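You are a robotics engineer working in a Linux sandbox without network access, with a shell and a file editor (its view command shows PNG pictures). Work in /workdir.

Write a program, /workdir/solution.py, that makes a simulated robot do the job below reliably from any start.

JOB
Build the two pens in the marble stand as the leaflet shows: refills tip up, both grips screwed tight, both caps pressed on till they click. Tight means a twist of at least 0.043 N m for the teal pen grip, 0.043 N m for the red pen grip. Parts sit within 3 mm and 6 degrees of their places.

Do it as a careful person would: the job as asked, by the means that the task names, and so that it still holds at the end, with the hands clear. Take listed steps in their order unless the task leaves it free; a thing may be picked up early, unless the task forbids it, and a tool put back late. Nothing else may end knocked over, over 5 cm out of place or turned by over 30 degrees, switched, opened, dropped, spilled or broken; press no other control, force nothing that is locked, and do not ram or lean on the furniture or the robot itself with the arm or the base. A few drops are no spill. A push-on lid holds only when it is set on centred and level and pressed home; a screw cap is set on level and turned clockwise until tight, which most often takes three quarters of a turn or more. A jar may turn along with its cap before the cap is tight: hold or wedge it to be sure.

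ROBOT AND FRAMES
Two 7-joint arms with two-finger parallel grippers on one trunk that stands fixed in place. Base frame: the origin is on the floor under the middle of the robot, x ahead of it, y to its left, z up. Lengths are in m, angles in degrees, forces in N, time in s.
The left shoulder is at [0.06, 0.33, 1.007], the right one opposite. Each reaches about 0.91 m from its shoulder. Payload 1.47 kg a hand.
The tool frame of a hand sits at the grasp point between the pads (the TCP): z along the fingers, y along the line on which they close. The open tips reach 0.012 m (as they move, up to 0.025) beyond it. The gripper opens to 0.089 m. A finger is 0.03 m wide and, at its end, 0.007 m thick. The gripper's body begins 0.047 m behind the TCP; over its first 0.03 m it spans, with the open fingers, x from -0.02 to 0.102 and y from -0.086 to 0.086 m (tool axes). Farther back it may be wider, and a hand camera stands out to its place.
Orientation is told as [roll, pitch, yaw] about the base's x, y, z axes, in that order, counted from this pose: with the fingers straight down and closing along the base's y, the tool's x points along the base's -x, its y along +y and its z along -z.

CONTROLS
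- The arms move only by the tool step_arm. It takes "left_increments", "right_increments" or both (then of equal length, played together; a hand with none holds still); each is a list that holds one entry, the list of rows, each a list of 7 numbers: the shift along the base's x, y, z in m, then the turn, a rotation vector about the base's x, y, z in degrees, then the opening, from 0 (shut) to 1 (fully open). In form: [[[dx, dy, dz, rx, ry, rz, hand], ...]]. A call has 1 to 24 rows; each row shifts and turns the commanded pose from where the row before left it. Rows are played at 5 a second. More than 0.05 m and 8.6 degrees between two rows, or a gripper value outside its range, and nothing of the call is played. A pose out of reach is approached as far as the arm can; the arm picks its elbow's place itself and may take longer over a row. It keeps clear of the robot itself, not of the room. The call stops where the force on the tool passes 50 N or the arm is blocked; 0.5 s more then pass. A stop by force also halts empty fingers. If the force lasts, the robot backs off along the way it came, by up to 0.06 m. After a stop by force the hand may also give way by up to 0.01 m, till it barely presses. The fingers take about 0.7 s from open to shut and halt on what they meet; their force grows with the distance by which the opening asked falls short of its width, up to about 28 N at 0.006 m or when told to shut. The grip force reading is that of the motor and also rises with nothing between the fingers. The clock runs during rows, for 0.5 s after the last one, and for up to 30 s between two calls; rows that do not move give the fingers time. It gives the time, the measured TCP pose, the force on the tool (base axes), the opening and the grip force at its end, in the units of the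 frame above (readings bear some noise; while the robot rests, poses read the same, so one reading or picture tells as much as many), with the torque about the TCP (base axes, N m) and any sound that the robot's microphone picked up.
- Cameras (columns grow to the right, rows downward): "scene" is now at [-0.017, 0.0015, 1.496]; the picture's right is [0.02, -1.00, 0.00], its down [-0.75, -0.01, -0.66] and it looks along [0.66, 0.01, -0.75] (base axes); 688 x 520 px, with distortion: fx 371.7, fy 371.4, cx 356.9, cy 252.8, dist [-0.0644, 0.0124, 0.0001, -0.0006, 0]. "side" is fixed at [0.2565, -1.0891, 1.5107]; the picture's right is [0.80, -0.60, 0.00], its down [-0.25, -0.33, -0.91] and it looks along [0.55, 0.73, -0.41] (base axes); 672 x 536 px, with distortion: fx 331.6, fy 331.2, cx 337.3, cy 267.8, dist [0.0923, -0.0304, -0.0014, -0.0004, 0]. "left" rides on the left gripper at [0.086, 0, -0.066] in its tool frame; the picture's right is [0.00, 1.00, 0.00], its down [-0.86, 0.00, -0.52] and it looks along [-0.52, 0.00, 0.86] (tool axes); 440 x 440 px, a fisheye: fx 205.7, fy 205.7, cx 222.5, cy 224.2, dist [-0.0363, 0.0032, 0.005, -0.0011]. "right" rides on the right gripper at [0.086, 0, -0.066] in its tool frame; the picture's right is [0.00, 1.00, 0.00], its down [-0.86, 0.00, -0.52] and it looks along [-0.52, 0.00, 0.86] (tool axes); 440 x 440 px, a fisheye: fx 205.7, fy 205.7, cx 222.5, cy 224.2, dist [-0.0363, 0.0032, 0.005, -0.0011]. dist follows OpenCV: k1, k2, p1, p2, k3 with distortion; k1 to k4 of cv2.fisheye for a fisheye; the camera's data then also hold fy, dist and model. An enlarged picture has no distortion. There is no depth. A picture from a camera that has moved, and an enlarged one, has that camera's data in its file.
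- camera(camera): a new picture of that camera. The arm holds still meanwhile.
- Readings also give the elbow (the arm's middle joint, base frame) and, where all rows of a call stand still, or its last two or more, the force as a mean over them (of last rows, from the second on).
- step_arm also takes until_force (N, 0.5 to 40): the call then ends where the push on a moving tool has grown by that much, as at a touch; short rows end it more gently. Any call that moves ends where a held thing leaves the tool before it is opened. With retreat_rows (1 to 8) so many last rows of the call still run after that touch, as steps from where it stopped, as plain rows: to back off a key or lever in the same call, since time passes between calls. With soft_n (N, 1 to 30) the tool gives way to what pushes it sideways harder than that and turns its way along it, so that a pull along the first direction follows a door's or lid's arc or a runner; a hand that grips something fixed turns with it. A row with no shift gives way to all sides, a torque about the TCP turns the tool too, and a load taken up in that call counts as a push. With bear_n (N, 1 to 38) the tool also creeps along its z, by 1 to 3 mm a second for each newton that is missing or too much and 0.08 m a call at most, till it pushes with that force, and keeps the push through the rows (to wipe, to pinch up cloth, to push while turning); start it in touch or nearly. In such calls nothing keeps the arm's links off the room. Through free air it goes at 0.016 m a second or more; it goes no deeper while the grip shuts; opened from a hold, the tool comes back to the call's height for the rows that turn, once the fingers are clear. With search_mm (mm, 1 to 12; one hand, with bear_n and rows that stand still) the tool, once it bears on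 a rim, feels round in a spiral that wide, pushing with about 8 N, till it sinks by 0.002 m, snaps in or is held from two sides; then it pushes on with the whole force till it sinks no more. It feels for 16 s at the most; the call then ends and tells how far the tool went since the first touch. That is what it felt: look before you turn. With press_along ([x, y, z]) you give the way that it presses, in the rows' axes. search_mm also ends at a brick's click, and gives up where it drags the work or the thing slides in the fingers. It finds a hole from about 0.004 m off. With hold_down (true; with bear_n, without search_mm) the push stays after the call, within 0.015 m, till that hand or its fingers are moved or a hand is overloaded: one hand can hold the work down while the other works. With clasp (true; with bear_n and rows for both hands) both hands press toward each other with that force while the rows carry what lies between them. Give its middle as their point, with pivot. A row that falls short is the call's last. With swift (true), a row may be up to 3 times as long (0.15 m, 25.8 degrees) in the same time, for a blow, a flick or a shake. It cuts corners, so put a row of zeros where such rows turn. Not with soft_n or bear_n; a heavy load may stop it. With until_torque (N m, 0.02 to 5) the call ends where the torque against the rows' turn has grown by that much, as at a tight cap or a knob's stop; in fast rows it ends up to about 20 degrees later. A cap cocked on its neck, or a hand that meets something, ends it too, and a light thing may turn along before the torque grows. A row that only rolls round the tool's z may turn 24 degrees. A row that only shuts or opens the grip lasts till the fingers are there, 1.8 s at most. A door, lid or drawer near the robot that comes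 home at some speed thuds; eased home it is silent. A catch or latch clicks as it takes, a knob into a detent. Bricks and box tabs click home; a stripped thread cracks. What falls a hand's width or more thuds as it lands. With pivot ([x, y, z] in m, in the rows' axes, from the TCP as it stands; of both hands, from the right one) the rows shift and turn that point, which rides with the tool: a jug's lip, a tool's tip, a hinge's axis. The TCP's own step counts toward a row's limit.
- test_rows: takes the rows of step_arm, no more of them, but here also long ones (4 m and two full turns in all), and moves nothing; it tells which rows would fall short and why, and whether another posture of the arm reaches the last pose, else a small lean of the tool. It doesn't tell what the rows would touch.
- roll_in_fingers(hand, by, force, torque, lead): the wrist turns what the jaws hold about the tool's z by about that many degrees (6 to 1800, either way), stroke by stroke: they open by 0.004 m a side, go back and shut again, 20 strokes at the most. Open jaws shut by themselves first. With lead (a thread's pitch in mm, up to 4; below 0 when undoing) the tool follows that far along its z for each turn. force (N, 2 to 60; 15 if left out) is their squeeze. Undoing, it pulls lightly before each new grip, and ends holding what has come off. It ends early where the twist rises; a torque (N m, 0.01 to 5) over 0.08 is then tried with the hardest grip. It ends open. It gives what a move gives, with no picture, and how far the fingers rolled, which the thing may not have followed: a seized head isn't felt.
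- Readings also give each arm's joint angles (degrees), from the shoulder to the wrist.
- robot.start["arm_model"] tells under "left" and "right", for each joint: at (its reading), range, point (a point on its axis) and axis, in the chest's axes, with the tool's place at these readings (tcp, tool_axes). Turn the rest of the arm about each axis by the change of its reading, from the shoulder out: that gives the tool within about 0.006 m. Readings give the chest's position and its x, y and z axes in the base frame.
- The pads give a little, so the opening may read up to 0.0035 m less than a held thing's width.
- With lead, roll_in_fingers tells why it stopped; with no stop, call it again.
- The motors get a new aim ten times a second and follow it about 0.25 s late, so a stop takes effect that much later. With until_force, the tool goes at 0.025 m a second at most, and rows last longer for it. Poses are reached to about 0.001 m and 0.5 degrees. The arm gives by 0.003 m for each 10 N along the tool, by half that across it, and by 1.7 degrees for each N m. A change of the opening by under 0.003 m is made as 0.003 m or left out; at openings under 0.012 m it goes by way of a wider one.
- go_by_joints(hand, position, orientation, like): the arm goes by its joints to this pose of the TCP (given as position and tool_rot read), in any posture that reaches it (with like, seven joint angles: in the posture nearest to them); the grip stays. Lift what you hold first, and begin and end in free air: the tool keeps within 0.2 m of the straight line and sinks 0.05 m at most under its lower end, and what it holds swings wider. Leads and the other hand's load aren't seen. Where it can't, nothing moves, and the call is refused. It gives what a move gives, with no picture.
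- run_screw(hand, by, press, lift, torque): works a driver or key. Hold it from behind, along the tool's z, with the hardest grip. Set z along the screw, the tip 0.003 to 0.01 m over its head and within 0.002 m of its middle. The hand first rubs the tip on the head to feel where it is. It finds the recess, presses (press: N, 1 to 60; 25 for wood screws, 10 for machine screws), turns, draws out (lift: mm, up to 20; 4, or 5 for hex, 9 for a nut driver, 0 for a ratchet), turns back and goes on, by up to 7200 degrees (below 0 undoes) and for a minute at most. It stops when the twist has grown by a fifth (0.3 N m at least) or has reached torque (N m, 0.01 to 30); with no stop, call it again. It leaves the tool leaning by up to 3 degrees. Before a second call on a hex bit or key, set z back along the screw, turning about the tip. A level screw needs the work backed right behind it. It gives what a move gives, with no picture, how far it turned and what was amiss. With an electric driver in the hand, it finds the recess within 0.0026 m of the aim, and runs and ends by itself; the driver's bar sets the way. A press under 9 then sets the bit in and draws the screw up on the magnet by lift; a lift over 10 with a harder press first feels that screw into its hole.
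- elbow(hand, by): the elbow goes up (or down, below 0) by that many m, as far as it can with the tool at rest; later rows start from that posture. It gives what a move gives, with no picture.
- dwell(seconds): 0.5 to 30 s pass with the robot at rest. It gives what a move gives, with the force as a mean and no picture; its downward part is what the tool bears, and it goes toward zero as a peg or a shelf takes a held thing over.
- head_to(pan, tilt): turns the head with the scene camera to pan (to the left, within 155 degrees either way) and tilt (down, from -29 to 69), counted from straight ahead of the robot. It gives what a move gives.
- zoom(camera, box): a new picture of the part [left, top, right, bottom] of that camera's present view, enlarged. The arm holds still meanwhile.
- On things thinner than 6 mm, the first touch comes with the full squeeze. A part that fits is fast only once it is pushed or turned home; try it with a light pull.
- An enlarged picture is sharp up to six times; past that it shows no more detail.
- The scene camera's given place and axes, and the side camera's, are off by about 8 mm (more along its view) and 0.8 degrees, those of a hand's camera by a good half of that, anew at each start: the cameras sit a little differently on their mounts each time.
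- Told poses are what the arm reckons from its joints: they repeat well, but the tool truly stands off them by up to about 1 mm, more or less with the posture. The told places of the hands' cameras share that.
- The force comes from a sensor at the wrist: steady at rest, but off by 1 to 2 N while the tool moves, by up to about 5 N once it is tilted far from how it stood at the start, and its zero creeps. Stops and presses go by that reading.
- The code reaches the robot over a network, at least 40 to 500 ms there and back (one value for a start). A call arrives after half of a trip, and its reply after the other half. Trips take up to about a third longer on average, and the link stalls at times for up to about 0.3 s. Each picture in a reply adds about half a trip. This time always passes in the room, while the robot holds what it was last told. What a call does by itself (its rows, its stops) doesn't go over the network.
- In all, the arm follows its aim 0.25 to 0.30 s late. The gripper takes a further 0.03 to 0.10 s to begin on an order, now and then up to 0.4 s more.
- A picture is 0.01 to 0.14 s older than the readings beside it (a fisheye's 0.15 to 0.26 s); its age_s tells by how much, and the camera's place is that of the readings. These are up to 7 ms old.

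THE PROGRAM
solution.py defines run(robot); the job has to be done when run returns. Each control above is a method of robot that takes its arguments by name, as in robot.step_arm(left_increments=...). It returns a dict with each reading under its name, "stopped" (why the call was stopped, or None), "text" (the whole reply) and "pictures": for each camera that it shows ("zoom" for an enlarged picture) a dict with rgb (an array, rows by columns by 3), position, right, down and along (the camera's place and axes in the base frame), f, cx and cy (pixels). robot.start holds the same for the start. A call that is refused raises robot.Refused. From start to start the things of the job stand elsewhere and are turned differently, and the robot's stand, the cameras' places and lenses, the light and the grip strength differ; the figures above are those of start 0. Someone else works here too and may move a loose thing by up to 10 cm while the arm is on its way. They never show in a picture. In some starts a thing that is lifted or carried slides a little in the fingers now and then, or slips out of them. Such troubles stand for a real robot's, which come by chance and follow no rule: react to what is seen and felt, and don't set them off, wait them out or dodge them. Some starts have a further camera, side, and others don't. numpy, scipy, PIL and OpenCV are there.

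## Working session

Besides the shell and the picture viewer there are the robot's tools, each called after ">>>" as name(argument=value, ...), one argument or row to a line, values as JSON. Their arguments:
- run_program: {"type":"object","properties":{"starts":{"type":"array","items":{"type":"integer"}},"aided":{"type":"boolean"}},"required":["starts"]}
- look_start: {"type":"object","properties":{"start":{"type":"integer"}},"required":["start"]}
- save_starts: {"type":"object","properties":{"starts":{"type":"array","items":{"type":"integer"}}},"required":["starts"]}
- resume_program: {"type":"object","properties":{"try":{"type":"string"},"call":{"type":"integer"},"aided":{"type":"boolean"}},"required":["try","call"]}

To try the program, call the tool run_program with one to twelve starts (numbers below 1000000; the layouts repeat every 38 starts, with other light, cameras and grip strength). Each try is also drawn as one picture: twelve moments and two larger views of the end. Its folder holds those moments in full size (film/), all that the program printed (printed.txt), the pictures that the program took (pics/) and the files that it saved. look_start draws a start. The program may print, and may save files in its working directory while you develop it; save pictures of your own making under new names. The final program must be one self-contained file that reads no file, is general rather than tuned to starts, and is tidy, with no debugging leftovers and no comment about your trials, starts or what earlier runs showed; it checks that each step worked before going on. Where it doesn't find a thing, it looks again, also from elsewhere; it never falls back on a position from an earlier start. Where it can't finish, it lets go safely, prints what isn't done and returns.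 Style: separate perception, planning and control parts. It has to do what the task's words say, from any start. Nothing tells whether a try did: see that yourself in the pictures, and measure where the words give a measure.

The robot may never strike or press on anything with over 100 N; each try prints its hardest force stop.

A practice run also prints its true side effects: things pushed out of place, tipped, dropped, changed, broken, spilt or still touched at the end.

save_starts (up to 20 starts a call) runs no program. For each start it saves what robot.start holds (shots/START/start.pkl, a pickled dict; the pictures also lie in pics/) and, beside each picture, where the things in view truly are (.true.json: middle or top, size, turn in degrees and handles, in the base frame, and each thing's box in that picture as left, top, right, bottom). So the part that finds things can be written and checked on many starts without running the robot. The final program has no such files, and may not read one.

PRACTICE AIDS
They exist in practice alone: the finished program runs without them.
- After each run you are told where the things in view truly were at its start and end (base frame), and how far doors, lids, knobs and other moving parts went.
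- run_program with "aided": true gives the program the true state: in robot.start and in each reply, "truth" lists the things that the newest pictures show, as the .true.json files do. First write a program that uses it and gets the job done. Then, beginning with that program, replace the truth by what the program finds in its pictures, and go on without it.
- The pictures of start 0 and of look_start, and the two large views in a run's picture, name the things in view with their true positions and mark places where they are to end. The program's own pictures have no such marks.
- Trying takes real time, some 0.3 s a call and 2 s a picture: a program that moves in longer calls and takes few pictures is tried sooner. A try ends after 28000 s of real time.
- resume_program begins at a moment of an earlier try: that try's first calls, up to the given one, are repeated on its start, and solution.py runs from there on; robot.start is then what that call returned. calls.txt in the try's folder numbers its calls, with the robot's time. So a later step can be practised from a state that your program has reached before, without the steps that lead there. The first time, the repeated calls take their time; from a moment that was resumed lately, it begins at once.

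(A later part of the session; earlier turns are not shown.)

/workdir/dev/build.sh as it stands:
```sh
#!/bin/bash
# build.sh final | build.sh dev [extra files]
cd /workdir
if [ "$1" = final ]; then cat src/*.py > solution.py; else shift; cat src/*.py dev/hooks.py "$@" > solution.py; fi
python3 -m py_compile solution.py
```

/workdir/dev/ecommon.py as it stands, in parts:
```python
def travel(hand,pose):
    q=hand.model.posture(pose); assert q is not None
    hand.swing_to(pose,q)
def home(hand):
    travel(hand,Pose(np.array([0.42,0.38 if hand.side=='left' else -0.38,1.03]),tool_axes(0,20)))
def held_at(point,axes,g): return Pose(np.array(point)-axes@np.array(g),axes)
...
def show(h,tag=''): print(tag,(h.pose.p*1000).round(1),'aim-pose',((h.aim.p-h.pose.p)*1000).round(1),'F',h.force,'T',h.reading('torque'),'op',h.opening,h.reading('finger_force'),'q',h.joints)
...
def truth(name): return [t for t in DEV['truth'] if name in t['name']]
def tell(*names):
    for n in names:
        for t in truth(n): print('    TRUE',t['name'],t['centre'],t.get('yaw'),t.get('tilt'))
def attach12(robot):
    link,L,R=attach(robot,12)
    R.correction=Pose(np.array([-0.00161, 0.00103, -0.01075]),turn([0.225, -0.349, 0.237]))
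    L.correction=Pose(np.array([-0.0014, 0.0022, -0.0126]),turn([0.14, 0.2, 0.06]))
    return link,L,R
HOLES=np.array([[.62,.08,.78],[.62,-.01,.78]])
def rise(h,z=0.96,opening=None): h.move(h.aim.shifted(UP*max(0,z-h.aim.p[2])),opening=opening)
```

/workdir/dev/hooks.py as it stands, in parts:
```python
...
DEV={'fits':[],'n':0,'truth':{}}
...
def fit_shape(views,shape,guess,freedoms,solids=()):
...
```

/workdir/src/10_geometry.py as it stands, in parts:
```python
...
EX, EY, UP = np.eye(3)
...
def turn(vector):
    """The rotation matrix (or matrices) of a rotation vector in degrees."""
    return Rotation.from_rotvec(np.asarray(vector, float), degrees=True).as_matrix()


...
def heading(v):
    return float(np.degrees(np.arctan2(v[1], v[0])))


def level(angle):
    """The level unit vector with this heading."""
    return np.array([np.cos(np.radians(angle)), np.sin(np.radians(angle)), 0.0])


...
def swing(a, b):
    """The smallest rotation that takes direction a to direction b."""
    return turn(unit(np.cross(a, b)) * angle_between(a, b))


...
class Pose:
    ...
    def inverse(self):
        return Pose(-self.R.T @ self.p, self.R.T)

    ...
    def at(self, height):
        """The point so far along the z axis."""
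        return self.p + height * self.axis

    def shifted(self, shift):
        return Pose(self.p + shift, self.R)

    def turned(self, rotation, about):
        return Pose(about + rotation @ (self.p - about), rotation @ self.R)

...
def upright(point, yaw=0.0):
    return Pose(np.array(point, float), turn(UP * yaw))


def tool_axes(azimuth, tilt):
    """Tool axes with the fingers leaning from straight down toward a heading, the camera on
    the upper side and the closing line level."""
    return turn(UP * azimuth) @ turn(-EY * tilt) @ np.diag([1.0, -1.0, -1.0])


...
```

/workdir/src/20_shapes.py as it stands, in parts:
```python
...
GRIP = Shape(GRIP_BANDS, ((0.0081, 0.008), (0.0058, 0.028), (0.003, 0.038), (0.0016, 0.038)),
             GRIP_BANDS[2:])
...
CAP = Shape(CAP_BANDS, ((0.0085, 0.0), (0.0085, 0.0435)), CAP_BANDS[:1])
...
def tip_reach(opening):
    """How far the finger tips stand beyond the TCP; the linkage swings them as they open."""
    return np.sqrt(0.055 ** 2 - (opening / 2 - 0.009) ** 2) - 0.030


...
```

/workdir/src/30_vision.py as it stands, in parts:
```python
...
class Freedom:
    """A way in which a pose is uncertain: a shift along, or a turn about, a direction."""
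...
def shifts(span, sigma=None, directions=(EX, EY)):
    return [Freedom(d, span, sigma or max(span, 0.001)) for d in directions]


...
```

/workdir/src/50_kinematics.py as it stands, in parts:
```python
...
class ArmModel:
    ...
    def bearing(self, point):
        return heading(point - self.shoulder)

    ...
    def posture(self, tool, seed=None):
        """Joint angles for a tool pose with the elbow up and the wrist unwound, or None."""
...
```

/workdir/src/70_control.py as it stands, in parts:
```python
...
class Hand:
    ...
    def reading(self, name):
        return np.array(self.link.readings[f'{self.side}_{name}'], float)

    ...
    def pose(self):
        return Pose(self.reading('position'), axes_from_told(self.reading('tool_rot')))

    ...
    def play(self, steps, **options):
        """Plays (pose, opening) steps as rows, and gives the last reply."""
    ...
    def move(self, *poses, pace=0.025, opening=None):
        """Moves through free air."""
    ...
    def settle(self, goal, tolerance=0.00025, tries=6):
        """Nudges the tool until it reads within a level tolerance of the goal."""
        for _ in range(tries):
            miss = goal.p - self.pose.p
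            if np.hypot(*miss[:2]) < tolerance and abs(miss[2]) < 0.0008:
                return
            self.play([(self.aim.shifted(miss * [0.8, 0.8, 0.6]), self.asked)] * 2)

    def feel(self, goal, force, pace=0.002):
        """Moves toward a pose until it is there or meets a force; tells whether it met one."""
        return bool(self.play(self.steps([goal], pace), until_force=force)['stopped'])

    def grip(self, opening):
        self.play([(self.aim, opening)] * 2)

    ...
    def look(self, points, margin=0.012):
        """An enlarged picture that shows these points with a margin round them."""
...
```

```bash
cd /workdir && cat runs/013_start12/printed.txt | cut -c1-150; tail -1 runs/013_start12/calls.txt
```

```text
open [620.   81.2 880.2] aim-pose [0.1 0.  0. ] F [ 0.2 -0.7 -0.2] T [0.08 0.   0.02] op 0.0221 0.1 q [ 64.9  40.5 -30.4  88.9  -6.8  35.8  57.8]
    TRUE teal pen grip [0.62, 0.08, 0.859] -153.0 0
back [619.4  79.  880.6] aim-pose [ 0.   0.6 -0.5] F [ 0.  -0.3  0.2] T [0.02 0.03 0.  ] op 0.0221 0.1 q [ 11.8  36.1  25.7  95.6   6.4  26.5 -41.6]
shut [619.4  79.  880.5] aim-pose [ 0.   0.6 -0.4] F [-0.1 -0.5  0.2] T [0.04 0.03 0.  ] op 0.0115 27.8 q [ 11.8  36.1  25.6  95.6   6.4  26.5 -41.6]
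turn 80 z 880.5 F [ 0.2 -0.8  0.1] T [0.02 0.01 0.01] [0.62, 0.08, 0.859] -163.0 [0.62, 0.08, 0.796] -95.0 None
turn 90 z 880.5 F [ 0.5 -0.9  0.2] T [ 0.   -0.01  0.02] [0.62, 0.08, 0.859] -173.0 [0.62, 0.08, 0.796] -95.0 None
turn 100 z 880.6 F [ 0.1 -1.   0.1] T [0.03 0.02 0.02] [0.62, 0.08, 0.859] 177.0 [0.62, 0.08, 0.796] -95.0 None
turn 110 z 880.6 F [ 0.5 -1.2  0.1] T [0.04 0.01 0.04] [0.62, 0.08, 0.859] 167.0 [0.62, 0.08, 0.796] -95.0 None
turn 120 z 880.4 F [ 0.4 -1.5 -0.1] T [ 0.   -0.02  0.03] [0.62, 0.08, 0.859] 157.0 [0.62, 0.08, 0.796] -94.0 None
turn 130 z 880.3 F [ 0.4 -1.6  0. ] T [0.02 0.   0.04] [0.62, 0.08, 0.859] 147.0 [0.62, 0.08, 0.796] -95.0 None
open [618.8  80.  880.3] aim-pose [ 0.   0.9 -0.5] F [ 0.3 -0.8 -0.2] T [0.09 0.01 0.03] op 0.0221 0.0 q [ 58.8  35.6 -23.6  95.9  -7.7  25.9  42.3]
    TRUE teal pen grip [0.62, 0.08, 0.859] 147.0 0
back [619.7  79.2 879.3] aim-pose [-0.2  0.6 -0. ] F [-0.1 -0.4  0.3] T [ 0.01  0.03 -0.01] op 0.0221 0.2 q [ 12.4  36.1  25.   95.6   7.4  26.3 -42.3
shut [619.8  79.2 879.5] aim-pose [-0.3  0.6 -0.2] F [ 0.  -0.6  0.3] T [0.04 0.04 0.  ] op 0.0122 27.8 q [ 12.4  36.2  25.   95.3   7.4  26.8 -42.2]
turn 140 z 879.7 F [ 0.4 -0.5  0.1] T [ 0.03 -0.01  0.01] [0.62, 0.08, 0.859] 137.0 [0.62, 0.08, 0.796] -95.0 None
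turn 150 z 880.4 F [ 0.5 -1.1  0.2] T [ 0.01 -0.01  0.01] [0.62, 0.08, 0.859] 127.0 [0.62, 0.08, 0.797] -95.0 None
turn 160 z 880.0 F [ 0.4 -1.3  0.1] T [0.03 0.02 0.02] [0.62, 0.08, 0.859] 117.0 [0.62, 0.08, 0.796] -95.0 None
turn 170 z 879.7 F [ 0.6 -1.4  0.1] T [0.03 0.   0.04] [0.62, 0.08, 0.859] 107.0 [0.62, 0.08, 0.796] -95.0 None
turn 180 z 880.3 F [-0.1 -2.   0.1] T [-0.06  0.06  0.03] [0.62, 0.08, 0.86] 97.0 [0.62, 0.08, 0.797] -95.0 None
turn 190 z 880.3 F [ 0.3 -1.5  0. ] T [0.03 0.01 0.04] [0.62, 0.08, 0.86] 87.0 [0.62, 0.08, 0.797] -94.0 None
open [618.8  80.5 880.4] aim-pose [ 0.2  0.5 -1.5] F [ 0.2 -0.6 -0.1] T [0.07 0.01 0.02] op 0.0221 0.0 q [ 59.3  35.8 -24.2  95.8  -6.8  25.9  41.8]
    TRUE teal pen grip [0.62, 0.08, 0.859] 88.0 0
back [619.3  79.6 879.8] aim-pose [-0.3  0.8 -1.5] F [ 0.  -0.4  0.3] T [0.01 0.04 0.  ] op 0.0221 0.1 q [ 11.8  36.4  25.7  95.3   6.3  26.8 -41.2]
shut [619.4  79.6 879.8] aim-pose [-0.4  0.8 -1.5] F [ 0.1 -0.6  0.2] T [ 0.02 -0.01  0.  ] op 0.0122 27.8 q [ 11.8  36.4  25.7  95.3   6.3  26.7 -41.
turn 200 z 879.7 F [ 0.3 -0.8  0.3] T [0.03 0.01 0.02] [0.62, 0.08, 0.859] 79.0 [0.62, 0.08, 0.796] -94.0 None
turn 210 z 879.7 F [-0.5 -1.1  0.5] T [-0.02  0.08  0.02] [0.62, 0.08, 0.859] 69.0 [0.62, 0.08, 0.796] -94.0 None
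turn 220 z 879.6 F [ 0.1 -0.9  0.1] T [0.01 0.01 0.02] [0.62, 0.08, 0.859] 59.0 [0.62, 0.08, 0.796] -94.0 None
turn 230 z 879.6 F [ 0.2 -1.2  0.1] T [ 0.01 -0.02  0.02] [0.62, 0.08, 0.858] 49.0 [0.62, 0.08, 0.796] -95.0 None
turn 240 z 879.7 F [ 0.4 -1.2  0. ] T [0.03 0.   0.01] [0.62, 0.08, 0.858] 39.0 [0.62, 0.08, 0.796] -94.0 None
turn 250 z 879.6 F [-0.8 -1.8  0. ] T [0.01 0.1  0.04] [0.62, 0.081, 0.858] 29.0 [0.62, 0.08, 0.796] -94.0 None
open [619.7  80.7 879.6] aim-pose [-0.4  1.  -1.7] F [ 0.3 -0.7 -0.2] T [0.08 0.01 0.04] op 0.0221 0.0 q [ 58.6  35.8 -23.4  95.6  -7.7  26.   42.2]
    TRUE teal pen grip [0.62, 0.08, 0.858] 29.0 0
back [619.7  79.8 878.5] aim-pose [-0.7  1.5 -1.6] F [-0.1 -0.6  0. ] T [0.05 0.   0.01] op 0.0221 0.0 q [ 12.6  36.3  24.8  95.4   7.5  26.4 -42.2]
shut [619.8  79.8 878.5] aim-pose [-0.8  1.5 -1.6] F [ 0.1 -0.5  0. ] T [0.05 0.   0.01] op 0.0115 27.3 q [ 12.6  36.3  24.8  95.4   7.5  26.4 -42.1]
turn 260 z 878.5 F [ 0.8 -0.8  0.2] T [ 0.03 -0.04  0.03] [0.62, 0.08, 0.858] 20.0 [0.62, 0.08, 0.796] -95.0 None
turn 270 z 878.5 F [-0.2 -1.1  0.3] T [0.04 0.   0.01] [0.62, 0.08, 0.858] 10.0 [0.62, 0.08, 0.796] -95.0 None
turn 280 z 878.4 F [-0.3 -1.2  0. ] T [0.04 0.02 0.03] [0.62, 0.08, 0.858] 0.0 [0.62, 0.08, 0.796] -95.0 None
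turn 290 z 878.4 F [-0.2 -1.6 -0.1] T [0.02 0.   0.04] [0.62, 0.08, 0.858] -10.0 [0.62, 0.08, 0.796] -94.0 None
turn 300 z 878.6 F [ 0.2 -1.6 -0.2] T [ 0.01 -0.03  0.04] [0.62, 0.081, 0.858] -20.0 [0.62, 0.08, 0.796] -94.0 None
turn 310 z 878.5 F [-0.8 -1.8 -0.1] T [0.   0.08 0.05] [0.62, 0.081, 0.858] -30.0 [0.62, 0.08, 0.796] -94.0 None
open [620.3  80.6 878.6] aim-pose [-0.2  1.6 -2. ] F [ 0.2 -0.8 -0.1] T [0.09 0.01 0.04] op 0.0221 0.0 q [ 59.3  36.1 -24.3  95.9  -5.9  25.3  41. ]
    TRUE teal pen grip [0.62, 0.08, 0.858] -30.0 0
back [619.6  79.3 876.9] aim-pose [-0.1  1.6 -1.9] F [-0.1 -0.5  0.2] T [0.03 0.03 0.  ] op 0.0221 0.0 q [ 11.8  36.7  25.7  95.4   6.4  26.3 -41.7]
shut [619.7  79.6 877.7] aim-pose [-0.2  1.3 -2.7] F [ 0.4 -0.5  1.7] T [ 0.03 -0.06 -0.01] op 0.0122 28.0 q [ 11.8  36.6  25.7  95.5   6.4  26.2 -41.
turn 320 z 877.7 F [ 0.1 -1.   2.9] T [ 0.02 -0.03  0.  ] [0.62, 0.08, 0.858] -38.0 [0.62, 0.08, 0.796] -93.0 None
turn 330 z 877.6 F [ 0.4 -0.9  2.9] T [ 0.03 -0.02  0.02] [0.62, 0.08, 0.858] -48.0 [0.62, 0.08, 0.796] -94.0 None
turn 340 z 877.6 F [-0.7 -1.3  3. ] T [0.02 0.04 0.02] [0.621, 0.08, 0.858] -58.0 [0.62, 0.08, 0.796] -94.0 None
turn 350 z 877.5 F [ 0.  -1.8  3.1] T [-0.04  0.01  0.04] [0.621, 0.08, 0.858] -69.0 [0.62, 0.08, 0.796] -94.0 None
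turn 360 z 877.5 F [-0.1 -1.   2.7] T [0.06 0.02 0.04] [0.621, 0.08, 0.858] -78.0 [0.62, 0.08, 0.796] -94.0 None
turn 370 z 877.4 F [-1.2 -1.7  3. ] T [0.02 0.07 0.05] [0.621, 0.08, 0.858] -88.0 [0.62, 0.08, 0.796] -94.0 None
open [620.   80.  876.5] aim-pose [-0.   1.5 -1.9] F [ 0.2 -0.7 -0.2] T [0.09 0.   0.04] op 0.0221 0.0 q [ 59.   36.1 -24.   95.9  -6.4  25.3  41.4]
    TRUE teal pen grip [0.62, 0.08, 0.858] -87.0 0
back [619.2  79.2 874.3] aim-pose [-0.2  0.6 -2.1] F [-0.3 -0.4  0.2] T [ 0.02  0.   -0.01] op 0.0221 0.1 q [ 11.3  37.   26.3  95.6   5.7  26.  -41.5
shut [619.4  79.  874.2] aim-pose [-0.4  0.8 -2. ] F [ 0.1 -0.6  0.2] T [ 0.02 -0.03  0.  ] op 0.016 27.7 q [ 11.3  36.9  26.2  95.7   5.7  25.9 -41.4
turn 380 z 874.2 F [ 0.3 -0.7  0.2] T [ 0.01 -0.05  0.01] [0.62, 0.08, 0.858] -96.0 [0.62, 0.08, 0.796] -94.0 None
turn 390 z 874.2 F [ 0.  -0.7  0.3] T [ 0.02 -0.02  0.03] [0.62, 0.08, 0.858] -106.0 [0.62, 0.08, 0.796] -95.0 None
turn 400 z 874.2 F [ 0.3 -1.3  0. ] T [ 0.04 -0.02  0.05] [0.62, 0.08, 0.858] -116.0 [0.62, 0.08, 0.796] -94.0 None
turn 410 z 874.3 F [ 0.2 -1.2  0. ] T [0.07 0.01 0.05] [0.62, 0.08, 0.858] -126.0 [0.62, 0.08, 0.796] -95.0 None
turn 420 z 874.4 F [ 0.1 -1.  -0.1] T [0.06 0.04 0.04] [0.62, 0.08, 0.858] -136.0 [0.62, 0.08, 0.796] -94.0 None
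turn 430 z 874.4 F [-0.1 -1.2 -0.2] T [0.09 0.   0.06] [0.621, 0.08, 0.858] -146.0 [0.62, 0.08, 0.796] -94.0 None
open [618.9  79.8 874.4] aim-pose [-0.1  1.7 -2.5] F [ 0.2 -0.9 -0.2] T [0.11 0.   0.05] op 0.0218 0.1 q [ 60.2  36.5 -25.4  96.4  -4.5  24.7  40.1]
    TRUE teal pen grip [0.62, 0.08, 0.858] -145.0 0
back [618.8  80.1 872.7] aim-pose [ 0.2  0.8 -2.8] F [-0.2 -0.6  0.1] T [0.06 0.02 0.  ] op 0.0218 0.0 q [ 12.4  36.8  25.1  95.7   7.   25.7 -42. ]
shut [619.3  80.  872.9] aim-pose [-0.3  0.9 -3. ] F [ 0.  -0.6  1.9] T [0.06 0.03 0.01] op 0.016 28.0 q [ 12.4  36.9  25.1  95.7   7.   25.7 -42. ]
turn 440 z 872.8 F [ 0.3 -0.6  0.7] T [0.07 0.   0.03] [0.619, 0.08, 0.858] -155.0 [0.62, 0.08, 0.796] -94.0 None
turn 450 z 872.9 F [ 0.8 -1.5  0.3] T [ 0.03 -0.05  0.03] [0.619, 0.08, 0.858] -165.0 [0.62, 0.08, 0.796] -95.0 None
turn 460 z 872.9 F [ 0.4 -1.5  0.2] T [0.06 0.   0.05] [0.619, 0.08, 0.858] -176.0 [0.62, 0.08, 0.796] -95.0 None
turn 470 z 872.8 F [ 0.1 -1.2  0. ] T [ 0.07 -0.01  0.05] [0.62, 0.08, 0.858] 174.0 [0.62, 0.08, 0.796] -95.0 None
turn 480 z 872.8 F [ 0.  -2.6  0.3] T [-0.01  0.    0.06] [0.62, 0.081, 0.858] 164.0 [0.62, 0.08, 0.796] -95.0 None
turn 490 z 872.8 F [ 0.5 -2.2 -0.1] T [0.03 0.   0.07] [0.62, 0.081, 0.858] 154.0 [0.62, 0.08, 0.796] -94.0 None
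open [619.8  81.  872.7] aim-pose [-0.1  1.  -3.2] F [ 0.1 -0.8 -0.3] T [ 0.09 -0.01  0.04] op 0.0221 0.1 q [ 59.8  36.7 -24.8  96.1  -5.   24.7  40.5
    TRUE teal pen grip [0.62, 0.08, 0.858] 154.0 0
back [619.1  80.  869.2] aim-pose [-0.4  0.9 -2.7] F [-0.2 -0.5  0.1] T [0.04 0.01 0.  ] op 0.0221 0.1 q [ 11.8  37.4  25.8  95.8   5.9  25.2 -41.5]
shut [619.1  80.  869. ] aim-pose [-0.4  0.9 -2.5] F [-0.1 -0.7  0.2] T [0.05 0.02 0.01] op 0.0189 27.5 q [ 11.8  37.4  25.8  95.9   5.9  25.1 -41.5]
turn 500 z 869.7 F [-0.1 -0.8  0.2] T [0.09 0.01 0.02] [0.619, 0.081, 0.858] 156.0 [0.62, 0.08, 0.796] -92.0 None
turn 510 z 869.7 F [-0.1 -1.   0.1] T [0.1  0.02 0.04] [0.62, 0.08, 0.858] 156.0 [0.62, 0.08, 0.796] -92.0 None
turn 520 z 869.8 F [ 0.1 -0.8  0.3] T [0.07 0.05 0.04] [0.62, 0.08, 0.858] 156.0 [0.62, 0.08, 0.796] -92.0 None
turn 530 z 869.5 F [-0.1 -0.8 -0.1] T [0.1  0.   0.03] [0.62, 0.081, 0.858] 156.0 [0.62, 0.08, 0.796] -92.0 None
turn 540 z 869.6 F [ 0.  -0.9 -0.1] T [0.11 0.01 0.05] [0.621, 0.081, 0.858] 156.0 [0.62, 0.08, 0.796] -92.0 None
turn 550 z 869.9 F [ 0.1 -1.  -0.1] T [0.12 0.   0.06] [0.62, 0.08, 0.858] 156.0 [0.62, 0.08, 0.796] -92.0 None
open [619.6  80.7 869.9] aim-pose [-0.   1.5 -3.8] F [ 0.  -0.9 -0.2] T [ 0.11 -0.02  0.05] op 0.0221 0.1 q [ 59.9  37.1 -25.   96.   -5.6  24.5  41.3
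    TRUE teal pen grip [0.62, 0.08, 0.858] 156.0 0
back [620.5  79.2 866.1] aim-pose [-0.7  0.9 -3. ] F [-0.1 -0.4  0.2] T [0.03 0.02 0.  ] op 0.0221 0.1 q [ 12.4  37.6  25.   95.6   7.2  25.2 -42.9]
shut [620.4  79.2 866.1] aim-pose [-0.6  0.9 -3. ] F [-0.1 -0.4  0.3] T [0.02 0.02 0.  ] op 0.0189 27.9 q [ 12.4  37.6  25.   95.6   7.2  25.2 -42.9]
turn 560 z 866.2 F [-0.1 -0.7  0.3] T [0.06 0.03 0.02] [0.62, 0.08, 0.858] 156.0 [0.62, 0.08, 0.796] -92.0 None
turn 570 z 866.4 F [-0.1 -0.7  0.2] T [0.07 0.03 0.02] [0.62, 0.08, 0.858] 155.0 [0.62, 0.08, 0.796] -92.0 None
turn 580 z 866.7 F [-0.1 -0.8  0.1] T [0.09 0.01 0.03] [0.62, 0.08, 0.858] 156.0 [0.62, 0.08, 0.796] -92.0 None
turn 590 z 866.5 F [ 0.  -0.9 -0.2] T [0.11 0.   0.05] [0.62, 0.08, 0.858] 156.0 [0.62, 0.08, 0.796] -92.0 None
turn 600 z 866.7 F [ 0.1 -1.  -0.2] T [0.12 0.01 0.06] [0.621, 0.08, 0.858] 156.0 [0.62, 0.08, 0.796] -92.0 None
turn 610 z 866.4 F [ 0.  -0.9 -0.2] T [ 0.11 -0.01  0.05] [0.62, 0.08, 0.858] 156.0 [0.62, 0.08, 0.796] -92.0 None
372 531.5 s step_arm
```

```bash
cd /workdir
cat > dev/e9.py <<'E'
def run(robot):
    link,L,R=attach12(robot); h=R
    axis=np.array([0.6203,0.0808,0.88]); h.asked=0
    total=70
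    for s in range(16):
        h.grip(0.022); r=h.play([(h.aim,h.asked)]*4); print('  open T',h.reading('torque'),h.force)
        az=h.model.bearing(axis)+40
        T=held_at(axis-level(az)*0.003,tool_axes(az,30),[-0.016,0,tip_reach(0.012)]); T=Pose(np.r_[T.p[:2],0.8805],T.R)
        h.move(T); h.settle(T); print('  back T',h.reading('torque'),h.force)
        h.grip(0)
        for k in range(4):
            r=h.play([(h.aim.turned(turn(-UP*5*j),axis).shifted(-UP*0.00001*j),h.asked) for j in (1,2,3,4,4,4)]); total+=20
            t=truth('teal pen grip')[0]; b=truth('teal pen barrel')[0]
            print('turn',total,'z %.1f'%(h.pose.p[2]*1000),'op',h.opening,'F',h.force,'T',h.reading('torque'),t['centre'],t['yaw'],b['yaw'],r.get('sound'))
E
dev/build.sh dev dev/ecommon.py dev/e9.py
```

```text
(no output)
```

>>> resume_program(
  try="012_start12",
  call=247,
  aided=true,
)

```text
start 12: the program ran to its end; ended at 658 s after 198 calls; force stops 0; side effects: pen teal grip is still touched; picture: runs/014_start12/film.png
truly, at the start (base frame, m): teal pen barrel middle [0.552, 0.181, 0.794], turned -96.0 degrees; brass ring middle [0.594, -0.081, 0.744], turned -162.0 degrees; pen refill middle [0.503, 0.239, 0.809], turned -96.0 degrees; red pen barrel middle [0.558, 0.233, 0.794], turned -96.0 degrees; brass ring middle [0.416, 0.007, 0.744], turned -46.0 degrees; pen refill middle [0.497, 0.187, 0.809], turned -96.0 degrees; teal pen grip middle [0.448, 0.245, 0.78], turned -96.0 degrees; teal pen cap middle [0.532, 0.09, 0.748], turned -57.0 degrees; red pen grip middle [0.443, 0.193, 0.78], turned -96.0 degrees; red pen cap middle [0.534, -0.205, 0.76], turned 62.0 degrees; marble pen stand middle [0.62, 0.035, 0.76], turned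 -90.0 degrees; peg board middle [0.577, -0.172, 0.752], turned -90.0 degrees; diamond border block middle [0.66, 0.46, 0.752], turned 89.0 degrees; leaflet middle [0.496, 0.73, 0.873], turned 90.0 degrees; barrel rack middle [0.5, 0.213, 0.754], turned -96.0 degrees; letter w block middle [0.729, 0.462, 0.752], turned 87.0 degrees
truly, at the end (base frame, m): teal pen barrel middle [0.62, 0.08, 0.796], turned -96.0 degrees; brass ring middle [0.62, -0.01, 0.84], turned -133.0 degrees; red pen barrel middle [0.62, -0.01, 0.796], turned -90.0 degrees; brass ring middle [0.619, 0.08, 0.84], turned -38.0 degrees; pen refill middle [0.62, -0.011, 0.816], turned -122.0 degrees; teal pen grip middle [0.62, 0.081, 0.856], turned -89.0 degrees; teal pen cap middle [0.532, 0.09, 0.748], turned -57.0 degrees; red pen grip middle [0.442, 0.193, 0.78], turned -96.0 degrees; red pen cap middle [0.534, -0.205, 0.76], turned 62.0 degrees; marble pen stand middle [0.62, 0.035, 0.76], turned -90.0 degrees; leaflet middle [0.793, 0.002, 0.873], turned -92.0 degrees; barrel rack middle [0.499, 0.213, 0.754], turned -96.0 degrees; peg board middle [0.577, -0.172, 0.752], turned -90.0 degrees; letter w block middle [0.729, 0.384, 0.752], turned 86.0 degrees; diamond border block middle [0.66, 0.46, 0.752], turned 89.0 degrees; letter m block middle [0.802, 0.384, 0.752], turned 87.0 degrees
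 back T [ 0.04  0.04 -0.01] [-0.1 -0.5  0.2]
turn 970 z 880.7 op 0.0122 F [ 0.1 -1.2  0. ] T [ 0.05 -0.02  0.02] [0.62, 0.081, 0.856] 37.0 -94.0 None
turn 990 z 880.8 op 0.0122 F [-0.2 -1.8  0. ] T [0.02 0.03 0.05] [0.621, 0.081, 0.856] 18.0 -92.0 None
turn 1010 z 880.8 op 0.0122 F [-0.9 -1.8  0. ] T [0.02 0.12 0.06] [0.622, 0.081, 0.856] -2.0 -92.0 None
turn 1030 z 880.8 op 0.0122 F [-0.2 -1.7 -0.3] T [0.03 0.02 0.06] [0.622, 0.081, 0.856] -22.0 -90.0 None
  open T [0.12 0.02 0.04] [ 0.3 -0.9 -0.1]
  back T [ 0.04  0.03 -0.02] [-0.1 -0.5  0.3]
turn 1050 z 880.5 op 0.0122 F [-0.1 -0.8  0.1] T [0.05 0.01 0.01] [0.62, 0.08, 0.856] -42.0 -94.0 None
turn 1070 z 880.4 op 0.0122 F [ 0.  -1.5  0.1] T [0.06 0.   0.06] [0.621, 0.08, 0.856] -62.0 -94.0 None
turn 1090 z 880.4 op 0.0122 F [-2.  -1.8  0.1] T [0.03 0.1  0.11] [0.621, 0.08, 0.856] -82.0 -95.0 None
turn 1110 z 880.3 op 0.0122 F [-1.  -2.3 -0.2] T [0.04 0.02 0.12] [0.62, 0.08, 0.856] -89.0 -95.0 None
  open T [0.09 0.01 0.02] [ 0.2 -0.8 -0.2]
  back T [0.02 0.06 0.01] [ 0.  -0.5  0.4]
turn 1130 z 880.1 op 0.0115 F [ 0.3 -0.6  0.2] T [ 0.07 -0.02  0.1 ] [0.62, 0.08, 0.856] -89.0 -96.0 None
turn 1150 z 880.2 op 0.0122 F [2.9 1.2 0.2] T [ 0.14 -0.08  0.16] [0.62, 0.08, 0.856] -89.0 -96.0 None
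turn 1170 z 880.3 op 0.0115 F [ 2.6 -0.5 -0.1] T [ 0.05 -0.03  0.14] [0.619, 0.08, 0.856] -89.0 -95.0 None
turn 1190 z 880.3 op 0.0122 F [ 2.4 -2.1 -0.1] T [ 0.02 -0.06  0.15] [0.62, 0.08, 0.856] -89.0 -96.0 None
  open T [0.11 0.03 0.04] [ 0.3 -0.9 -0.1]
  back T [0.03 0.04 0.  ] [-0.1 -0.5  0.2]
turn 1210 z 881.1 op 0.0115 F [ 1.4 -0.7  0. ] T [ 0.05 -0.03  0.1 ] [0.62, 0.08, 0.856] -89.0 -96.0 None
turn 1230 z 881.2 op 0.0122 F [ 3.2 -0.2  0.1] T [ 0.09 -0.08  0.15] [0.619, 0.08, 0.856] -89.0 -96.0 None
turn 1250 z 881.2 op 0.0115 F [ 2.4 -2.1 -0.2] T [ 0.02 -0.03  0.17] [0.619, 0.08, 0.856] -89.0 -96.0 None
turn 1270 z 881.3 op 0.0122 F [ 2.8 -2.9 -0.2] T [ 0.   -0.07  0.15] [0.619, 0.08, 0.856] -89.0 -96.0 None
  open T [ 0.11 -0.01  0.05] [ 0.2 -1.  -0.3]
  back T [0.01 0.03 0.  ] [-0.1 -0.3  0.3]
turn 1290 z 880.1 op 0.0115 F [-0.2 -1.1  0.2] T [ 0.06 -0.02  0.11] [0.62, 0.08, 0.856] -89.0 -96.0 None
turn 1310 z 880.4 op 0.0122 F [ 2.3 -0.6  0. ] T [ 0.03 -0.02  0.14] [0.62, 0.08, 0.856] -89.0 -96.0 None
turn 1330 z 880.4 op 0.0115 F [ 0.1 -3.5  0.1] T [-0.07 -0.01  0.21] [0.62, 0.08, 0.856] -90.0 -96.0 None
turn 1350 z 880.3 op 0.0122 F [ 1.5 -3.2 -0.2] T [-0.05 -0.04  0.12] [0.62, 0.081, 0.856] -89.0 -96.0 None
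```

```bash
cd /workdir && d=$(ls -d runs/* | tail -1); echo $d; cut -c1-130 $d/printed.txt | head -75; tail -1 $d/calls.txt
```

```text
runs/014_start12
  open T [0.08 0.   0.02] [ 0.2 -0.7 -0.4]
  back T [0.03 0.03 0.  ] [ 0.  -0.5  0.2]
turn 90 z 880.7 op 0.0122 F [ 0.3 -0.7  0.2] T [0.02 0.02 0.01] [0.62, 0.08, 0.859] -173.0 -95.0 None
turn 110 z 880.6 op 0.0122 F [ 0.4 -1.2  0.1] T [0.   0.01 0.02] [0.62, 0.08, 0.859] 167.0 -95.0 None
turn 130 z 880.5 op 0.0122 F [ 0.4 -1.3 -0.2] T [0.04 0.   0.04] [0.62, 0.08, 0.859] 147.0 -95.0 None
turn 150 z 880.5 op 0.0122 F [ 0.  -1.3 -0.2] T [0.06 0.03 0.03] [0.62, 0.08, 0.859] 127.0 -94.0 None
  open T [0.1  0.   0.03] [ 0.2 -0.8 -0.2]
  back T [ 0.02  0.   -0.02] [-0.2 -0.3  0.2]
turn 170 z 880.5 op 0.0122 F [ 0.5 -0.8  0.2] T [-0.01 -0.03  0.01] [0.62, 0.08, 0.859] 108.0 -95.0 None
turn 190 z 881.4 op 0.0122 F [ 0.  -0.8  0.1] T [-0.01  0.01  0.  ] [0.62, 0.08, 0.86] 87.0 -95.0 None
turn 210 z 881.2 op 0.0122 F [ 0.3 -1.3  0. ] T [0.03 0.   0.03] [0.62, 0.08, 0.86] 67.0 -95.0 None
turn 230 z 880.9 op 0.0122 F [ 0.9 -1.6 -0.1] T [ 0.01 -0.07  0.04] [0.619, 0.08, 0.859] 48.0 -94.0 None
  open T [0.09 0.02 0.03] [ 0.2 -0.7  0. ]
  back T [-0.03  0.03  0.  ] [-0.1 -0.1  0.3]
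turn 250 z 880.5 op 0.0115 F [ 0.1 -1.6  0.2] T [-0.12 -0.04  0.01] [0.62, 0.08, 0.858] 28.0 -94.0 None
turn 270 z 880.5 op 0.0115 F [ 0.4 -2.3  0. ] T [-0.09 -0.02  0.03] [0.62, 0.08, 0.858] 8.0 -95.0 None
turn 290 z 880.3 op 0.0115 F [ 0.3 -2.   0. ] T [-0.07  0.    0.03] [0.62, 0.08, 0.858] -12.0 -94.0 None
turn 310 z 880.3 op 0.0115 F [ 0.2 -2.4  0. ] T [-0.09  0.    0.03] [0.62, 0.081, 0.858] -32.0 -94.0 None
  open T [ 0.08 -0.01  0.02] [ 0.2 -0.6 -0.1]
  back T [ 0.02  0.01 -0.01] [-0.2 -0.3  0.2]
turn 330 z 880.3 op 0.0115 F [ 0.4 -0.7  0.1] T [ 0.02 -0.02  0.02] [0.62, 0.08, 0.858] -52.0 -95.0 None
turn 350 z 880.9 op 0.0115 F [ 0.2 -1.2  0. ] T [0.02 0.   0.04] [0.62, 0.08, 0.859] -71.0 -95.0 None
turn 370 z 880.4 op 0.0115 F [ 0.3 -1.4 -0.2] T [ 0.04 -0.01  0.04] [0.62, 0.08, 0.858] -91.0 -95.0 None
turn 390 z 880.7 op 0.0115 F [ 0.1 -1.7 -0.2] T [0.02 0.03 0.05] [0.62, 0.08, 0.859] -111.0 -94.0 None
  open T [ 0.08 -0.02  0.02] [ 0.2 -0.7 -0.3]
  back T [ 0.03  0.   -0.01] [-0.2 -0.5  0.1]
turn 410 z 880.8 op 0.0115 F [ 0.3 -0.6  0.2] T [ 0.03 -0.01  0.01] [0.619, 0.08, 0.858] -130.0 -94.0 None
turn 430 z 881.0 op 0.0115 F [ 0.4 -1.4  0. ] T [ 0.01 -0.04  0.03] [0.62, 0.08, 0.859] -150.0 -94.0 None
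turn 450 z 880.9 op 0.0115 F [ 1.6 -1.4 -0.1] T [ 0.02 -0.1   0.05] [0.619, 0.081, 0.859] -170.0 -94.0 None
turn 470 z 880.5 op 0.0115 F [ 1.5 -2.  -0.3] T [-0.08 -0.11  0.03] [0.62, 0.081, 0.858] 170.0 -93.0 None
  open T [ 0.08 -0.02  0.03] [ 0.1 -0.7 -0.3]
  back T [0.01 0.02 0.  ] [-0.2 -0.3  0.3]
turn 490 z 880.3 op 0.0122 F [ 0.3 -0.5  0.2] T [0.04 0.   0.02] [0.62, 0.08, 0.858] 152.0 -95.0 None
turn 510 z 881.1 op 0.0122 F [ 0.4 -1.1  0. ] T [ 0.02 -0.01  0.04] [0.62, 0.08, 0.859] 132.0 -94.0 None
turn 530 z 880.8 op 0.0122 F [ 0.4 -1.4 -0.1] T [0.04 0.   0.05] [0.62, 0.08, 0.858] 112.0 -95.0 None
turn 550 z 880.6 op 0.0122 F [ 0.1 -1.4 -0.2] T [0.04 0.01 0.06] [0.62, 0.081, 0.858] 92.0 -94.0 None
  open T [ 0.08 -0.02  0.04] [ 0.1 -0.6 -0.2]
  back T [0.03 0.04 0.01] [ 0.  -0.5  0.2]
turn 570 z 880.4 op 0.0122 F [ 0.7 -1.2  0.2] T [0.05 0.01 0.04] [0.62, 0.08, 0.858] 73.0 -94.0 None
turn 590 z 880.3 op 0.0122 F [ 0.3 -1.2  0.1] T [0.06 0.03 0.05] [0.62, 0.08, 0.857] 53.0 -95.0 None
turn 610 z 880.4 op 0.0122 F [ 0.2 -1.6 -0.1] T [ 0.05 -0.01  0.06] [0.62, 0.08, 0.857] 33.0 -95.0 None
turn 630 z 880.3 op 0.0122 F [ 0.  -2.1 -0.2] T [ 0.04 -0.01  0.07] [0.62, 0.081, 0.857] 13.0 -94.0 None
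  open T [ 0.11 -0.01  0.05] [ 0.2 -0.9 -0.2]
  back T [0.03 0.04 0.01] [ 0.  -0.5  0.3]
turn 650 z 880.6 op 0.0122 F [-0.7 -1.   0.2] T [0.03 0.12 0.04] [0.62, 0.08, 0.857] -7.0 -94.0 None
turn 670 z 880.6 op 0.0122 F [-0.2 -2.   0.2] T [-0.06  0.04  0.04] [0.621, 0.08, 0.857] -27.0 -93.0 None
turn 690 z 880.4 op 0.0122 F [ 0.  -1.6 -0.1] T [ 0.05 -0.03  0.05] [0.621, 0.081, 0.857] -47.0 -93.0 None
turn 710 z 880.3 op 0.0122 F [-1.1 -2.7  0.1] T [-0.08  0.1   0.06] [0.621, 0.081, 0.857] -67.0 -92.0 None
  open T [0.13 0.   0.05] [ 0.1 -1.  -0.2]
  back T [0.04 0.02 0.  ] [-0.2 -0.6  0.2]
turn 730 z 880.2 op 0.0115 F [ 0.7 -2.2  0.2] T [-0.06 -0.05  0.04] [0.62, 0.08, 0.857] -87.0 -95.0 None
turn 750 z 880.2 op 0.0115 F [ 0.4 -2.7  0.1] T [-0.08 -0.01  0.04] [0.62, 0.081, 0.857] -107.0 -94.0 None
turn 770 z 880.2 op 0.0115 F [-0.4 -3.  -0.1] T [-0.12  0.05  0.07] [0.62, 0.081, 0.857] -127.0 -93.0 None
turn 790 z 880.6 op 0.0115 F [-1.2 -3.7 -0.2] T [-0.2   0.13  0.05] [0.62, 0.081, 0.858] -147.0 -91.0 None
  open T [0.11 0.   0.05] [ 0.1 -0.9 -0.1]
  back T [0.07 0.04 0.  ] [-0.1 -0.7  0.3]
turn 810 z 880.7 op 0.0115 F [ 0.1 -0.7  0.1] T [ 0.07 -0.01  0.01] [0.62, 0.08, 0.857] -167.0 -95.0 None
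turn 830 z 880.8 op 0.0115 F [ 0.1 -1.4  0.1] T [ 0.04 -0.01  0.04] [0.62, 0.08, 0.857] 173.0 -95.0 None
turn 850 z 881.0 op 0.0115 F [ 0.2 -1.5 -0.1] T [ 0.08 -0.01  0.06] [0.62, 0.08, 0.858] 154.0 -95.0 None
turn 870 z 880.8 op 0.0115 F [ 0.1 -1.8 -0.3] T [ 0.04 -0.02  0.06] [0.62, 0.081, 0.858] 134.0 -94.0 None
  open T [ 0.12 -0.02  0.05] [ 0.1 -0.9 -0.3]
  back T [0.03 0.04 0.  ] [-0.1 -0.5  0.2]
turn 890 z 880.6 op 0.0122 F [ 0.  -0.8  0. ] T [0.06 0.   0.02] [0.62, 0.08, 0.857] 116.0 -95.0 None
turn 910 z 881.0 op 0.0122 F [-0.3 -1.2  0. ] T [0.07 0.03 0.03] [0.62, 0.08, 0.857] 96.0 -95.0 None
turn 930 z 881.0 op 0.0122 F [-0.1 -1.3 -0.2] T [ 0.1  -0.01  0.07] [0.62, 0.08, 0.857] 76.0 -94.0 None
turn 950 z 881.0 op 0.0122 F [-0.3 -1.6 -0.2] T [0.05 0.06 0.05] [0.621, 0.08, 0.857] 56.0 -94.0 None
  open T [0.11 0.   0.04] [ 0.2 -0.9 -0.2]
  back T [ 0.04  0.04 -0.01] [-0.1 -0.5  0.2]
turn 970 z 880.7 op 0.0122 F [ 0.1 -1.2  0. ] T [ 0.05 -0.02  0.02] [0.62, 0.081, 0.856] 37.0 -94.0 None
turn 990 z 880.8 op 0.0122 F [-0.2 -1.8  0. ] T [0.02 0.03 0.05] [0.621, 0.081, 0.856] 18.0 -92.0 None
turn 1010 z 880.8 op 0.0122 F [-0.9 -1.8  0. ] T [0.02 0.12 0.06] [0.622, 0.081, 0.856] -2.0 -92.0 None
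turn 1030 z 880.8 op 0.0122 F [-0.2 -1.7 -0.3] T [0.03 0.02 0.06] [0.622, 0.081, 0.856] -22.0 -90.0 None
  open T [0.12 0.02 0.04] [ 0.3 -0.9 -0.1]
  back T [ 0.04  0.03 -0.02] [-0.1 -0.5  0.3]
turn 1050 z 880.5 op 0.0122 F [-0.1 -0.8  0.1] T [0.05 0.01 0.01] [0.62, 0.08, 0.856] -42.0 -94.0 None
445 657.7 s step_arm
```

```bash
cd /workdir
cat > dev/e10.py <<'E'
def run(robot):
    link,L,R=attach12(robot); h=R
    axis=np.array([0.6203,0.0808,0.88]); h.asked=0
    h.play([(h.aim.turned(turn(UP*5),axis),0)]*3); tell('teal pen barrel','teal pen grip')
    h.grip(0.022); tell('teal pen barrel')
    h.move(h.aim.shifted(UP*0.04)); v=h.look([[.62,.08,.86]],0.025)
    f=fit_shape([v],GRIP,upright([.62,.0805,.837]),shifts(0.002)+[Freedom(UP,0.003,0.003)])
    rise(h,1.0)
    # look at the red cap
    h.grip(0.06)
    c=np.array([0.534,-0.205,0.76])
    for az,t in ((0,10),(60,30)):
        travel(h,Pose(c+UP*0.08-level(az)*0.02,tool_axes(az,t))); h.look([c],0.03)
    home(h)
    h=L; h.grip(0.036)
    c=np.array([0.532,0.09,0.7485]); d=level(-147)
    A=tool_axes(-147,0)
    T=Pose(c+UP*0.2,A); q=h.model.posture(T); print(q)
    travel(h,T); h.move(Pose(c+UP*0.06,A)); show(h)
    v=h.look([c],0.03)
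    g=Pose(c-d*0.024,np.array([np.cross(np.cross(d,UP),d),np.cross(d,UP),d]).T)
    f=fit_shape([v],CAP,g,shifts(0.004)+[Freedom(UP,5,5,c)])
    g=f.pose
    T=Pose(np.r_[g.at(0.027)[:2],0.74+tip_reach(0.017)+0.0015],tool_axes(heading(g.axis),0))
    h.move(T,pace=0.01); h.settle(T,0.0005); show(h,'at'); tell('teal pen cap')
    h.grip(0); show(h,'shut'); tell('teal pen cap')
    held=h.pose.inverse@g
    h.move(h.aim.shifted(UP*0.02),pace=0.005); rise(h,1.0); tell('teal pen cap')
    v=h.look([(h.pose@held).at(0.024)],0.03)
    f=fit_shape([v],CAP,v.tool@held,shifts(0.003)+[Freedom(UP,0,0.001),Freedom(UP,3,3,v.tool.p)])
    held=v.tool.inverse@f.pose
    hole=HOLES[0]
    A=tool_axes(h.model.bearing(hole),90); Rm=swing(A@held.axis,UP); A=Rm@A
    T=Pose(np.array([.6203,.0795,.888])-A@held.p,A)
    travel(h,T.shifted(UP*0.05)); show(h,'over'); h.move(T); tell('teal pen cap')
    g=h.pose@held
    v=h.look([g.p,g.at(0.048),[.62,.08,.84]],0.015)
    f=fit_shape([v],CAP,v.tool@held,shifts(0.003)+[Freedom(UP,0,0.001)])
    DEV['verbose']=1
    met=h.feel(h.aim.shifted(-UP*0.05),3,pace=0.002); show(h,'feel %s'%met); print('mouth',(h.pose@held).p); tell('teal pen cap')
    v=h.look([g.p,g.at(0.048),[.62,.08,.84]],0.015)
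    h.grip(0.04); tell('teal pen cap')
    h.move(h.aim.shifted(UP*0.06)); 
    travel(h,Pose(np.array([.615,.08,.94]),tool_axes(-20,30)))
    v=h.look([[.62,.08,.87]],0.025); tell('teal pen cap')
E
dev/build.sh dev dev/ecommon.py dev/e10.py
```

```text
(no output)
```

>>> resume_program(
  try="014_start12",
  call=445,
  aided=true,
)

```text
start 12: the program crashed; ended at 689 s after 21 calls; force stops 0; side effects: pen teal cap is still touched; picture: runs/015_start12/film.png
truly, at the start (base frame, m): teal pen barrel middle [0.552, 0.181, 0.794], turned -96.0 degrees; brass ring middle [0.594, -0.081, 0.744], turned -162.0 degrees; pen refill middle [0.503, 0.239, 0.809], turned -96.0 degrees; red pen barrel middle [0.558, 0.233, 0.794], turned -96.0 degrees; brass ring middle [0.416, 0.007, 0.744], turned -46.0 degrees; pen refill middle [0.497, 0.187, 0.809], turned -96.0 degrees; teal pen grip middle [0.448, 0.245, 0.78], turned -96.0 degrees; teal pen cap middle [0.532, 0.09, 0.748], turned -57.0 degrees; red pen grip middle [0.443, 0.193, 0.78], turned -96.0 degrees; red pen cap middle [0.534, -0.205, 0.76], turned 62.0 degrees; marble pen stand middle [0.62, 0.035, 0.76], turned -90.0 degrees; peg board middle [0.577, -0.172, 0.752], turned -90.0 degrees; diamond border block middle [0.66, 0.46, 0.752], turned 89.0 degrees; leaflet middle [0.496, 0.73, 0.873], turned 90.0 degrees; barrel rack middle [0.5, 0.213, 0.754], turned -96.0 degrees; letter w block middle [0.729, 0.462, 0.752], turned 87.0 degrees
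truly, at the end (base frame, m): teal pen barrel middle [0.62, 0.08, 0.796], turned -91.0 degrees; brass ring middle [0.62, -0.01, 0.84], turned -133.0 degrees; red pen barrel middle [0.62, -0.01, 0.796], turned -90.0 degrees; brass ring middle [0.62, 0.08, 0.84], turned -33.0 degrees; pen refill middle [0.62, -0.011, 0.816], turned -122.0 degrees; teal pen grip middle [0.62, 0.08, 0.856], turned -84.0 degrees; teal pen cap middle [0.531, 0.091, 0.981], turned -57.0 degrees; red pen grip middle [0.442, 0.193, 0.78], turned -96.0 degrees; red pen cap middle [0.534, -0.205, 0.76], turned 62.0 degrees; marble pen stand middle [0.62, 0.035, 0.76], turned -90.0 degrees; barrel rack middle [0.499, 0.213, 0.754], turned -96.0 degrees; leaflet middle [0.793, 0.002, 0.873], turned -92.0 degrees; peg board middle [0.577, -0.172, 0.752], turned -90.0 degrees; letter w block middle [0.729, 0.384, 0.752], turned 86.0 degrees
23   12.29563967    7.22110068  104.8624833    -1.72002131
   62.95156998 -118.84356968]
 [531.6  89.8 809. ] aim-pose [ 0.4  0.2 -0.5] F [ 0.7 -0.3  0.5] T [0.06 0.11 0.01] op 0.0358 0.0 q [  20.    23.5    7.5  114.    -4.5   42.7 -117. ]
  fit002 CAP q0.67 [551.1 103.4 748.5] d [-1.   0.3  0. ] ax [-47.9 -31.4] yaw 0.0 [15]
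at [528.6  88.4 766.9] aim-pose [-0.1  0.2 -0.4] F [ 0.8 -0.4  0.2] T [0.07 0.13 0.01] op 0.0358 0.0 q [  20.4   28.2    7.1  115.1   -5.7   37.1 -115.4]
    TRUE teal pen cap [0.532, 0.09, 0.748] -57.0 90
shut [528.6  88.3 766.9] aim-pose [-0.1  0.3 -0.4] F [ 1.  -0.5  0.3] T [0.08 0.15 0.02] op 0.0189 27.7 q [  20.4   28.2    7.1  115.1   -5.7   37.1 -115.4]
    TRUE teal pen cap [0.532, 0.091, 0.748] -57.0 90
    TRUE teal pen cap [0.531, 0.091, 0.982] -57.0 90
  fit003 CAP q0.87 [549.8 104.3 982.9] d [-0.8  0.5  0.8] ax [-47.9 -31.4] yaw -103.4 [20]
Traceback (most recent call last):
  File "solution.py", line 579, in call
    reply = getattr(self.robot, control)(**arguments)
Refused: it found no way there; nothing moved

The above exception was the direct cause of the following exception:

Traceback (most recent call last):
  File "solution.py", line 816, in run
    travel(h,T.shifted(UP*0.05)); show(h,'over'); h.move(T); tell('teal pen cap')
    ~~~~~~^^^^^^^^^^^^^^^^^^^^^^
  File "solution.py", line 747, in travel
    hand.swing_to(pose,q)
    ~~~~~~~~~~~~~^^^^^^^^
  File "solution.py", line 684, in swing_to
    self.link.call('go_by_joints', hand=self.side, position=pose.p.tolist(),
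    ~~~~~~~~~~~~~~^^^^^^^^^^^^^^^^^^^^^^^^^^^^^^^^^^^^^^^^^^^^^^^^^^^^^^^^^^
  File "solution.py", line 736, in _call2
    r=_call(self,control,**a); DEV['calls']=DEV.get('calls',0)+1
  File "solution.py", line 581, in call
    raise Trouble(f'{control} was refused: {refusal}') from refusal
<run_path>.Trouble: go_by_joints was refused: it found no way there; nothing moved
```

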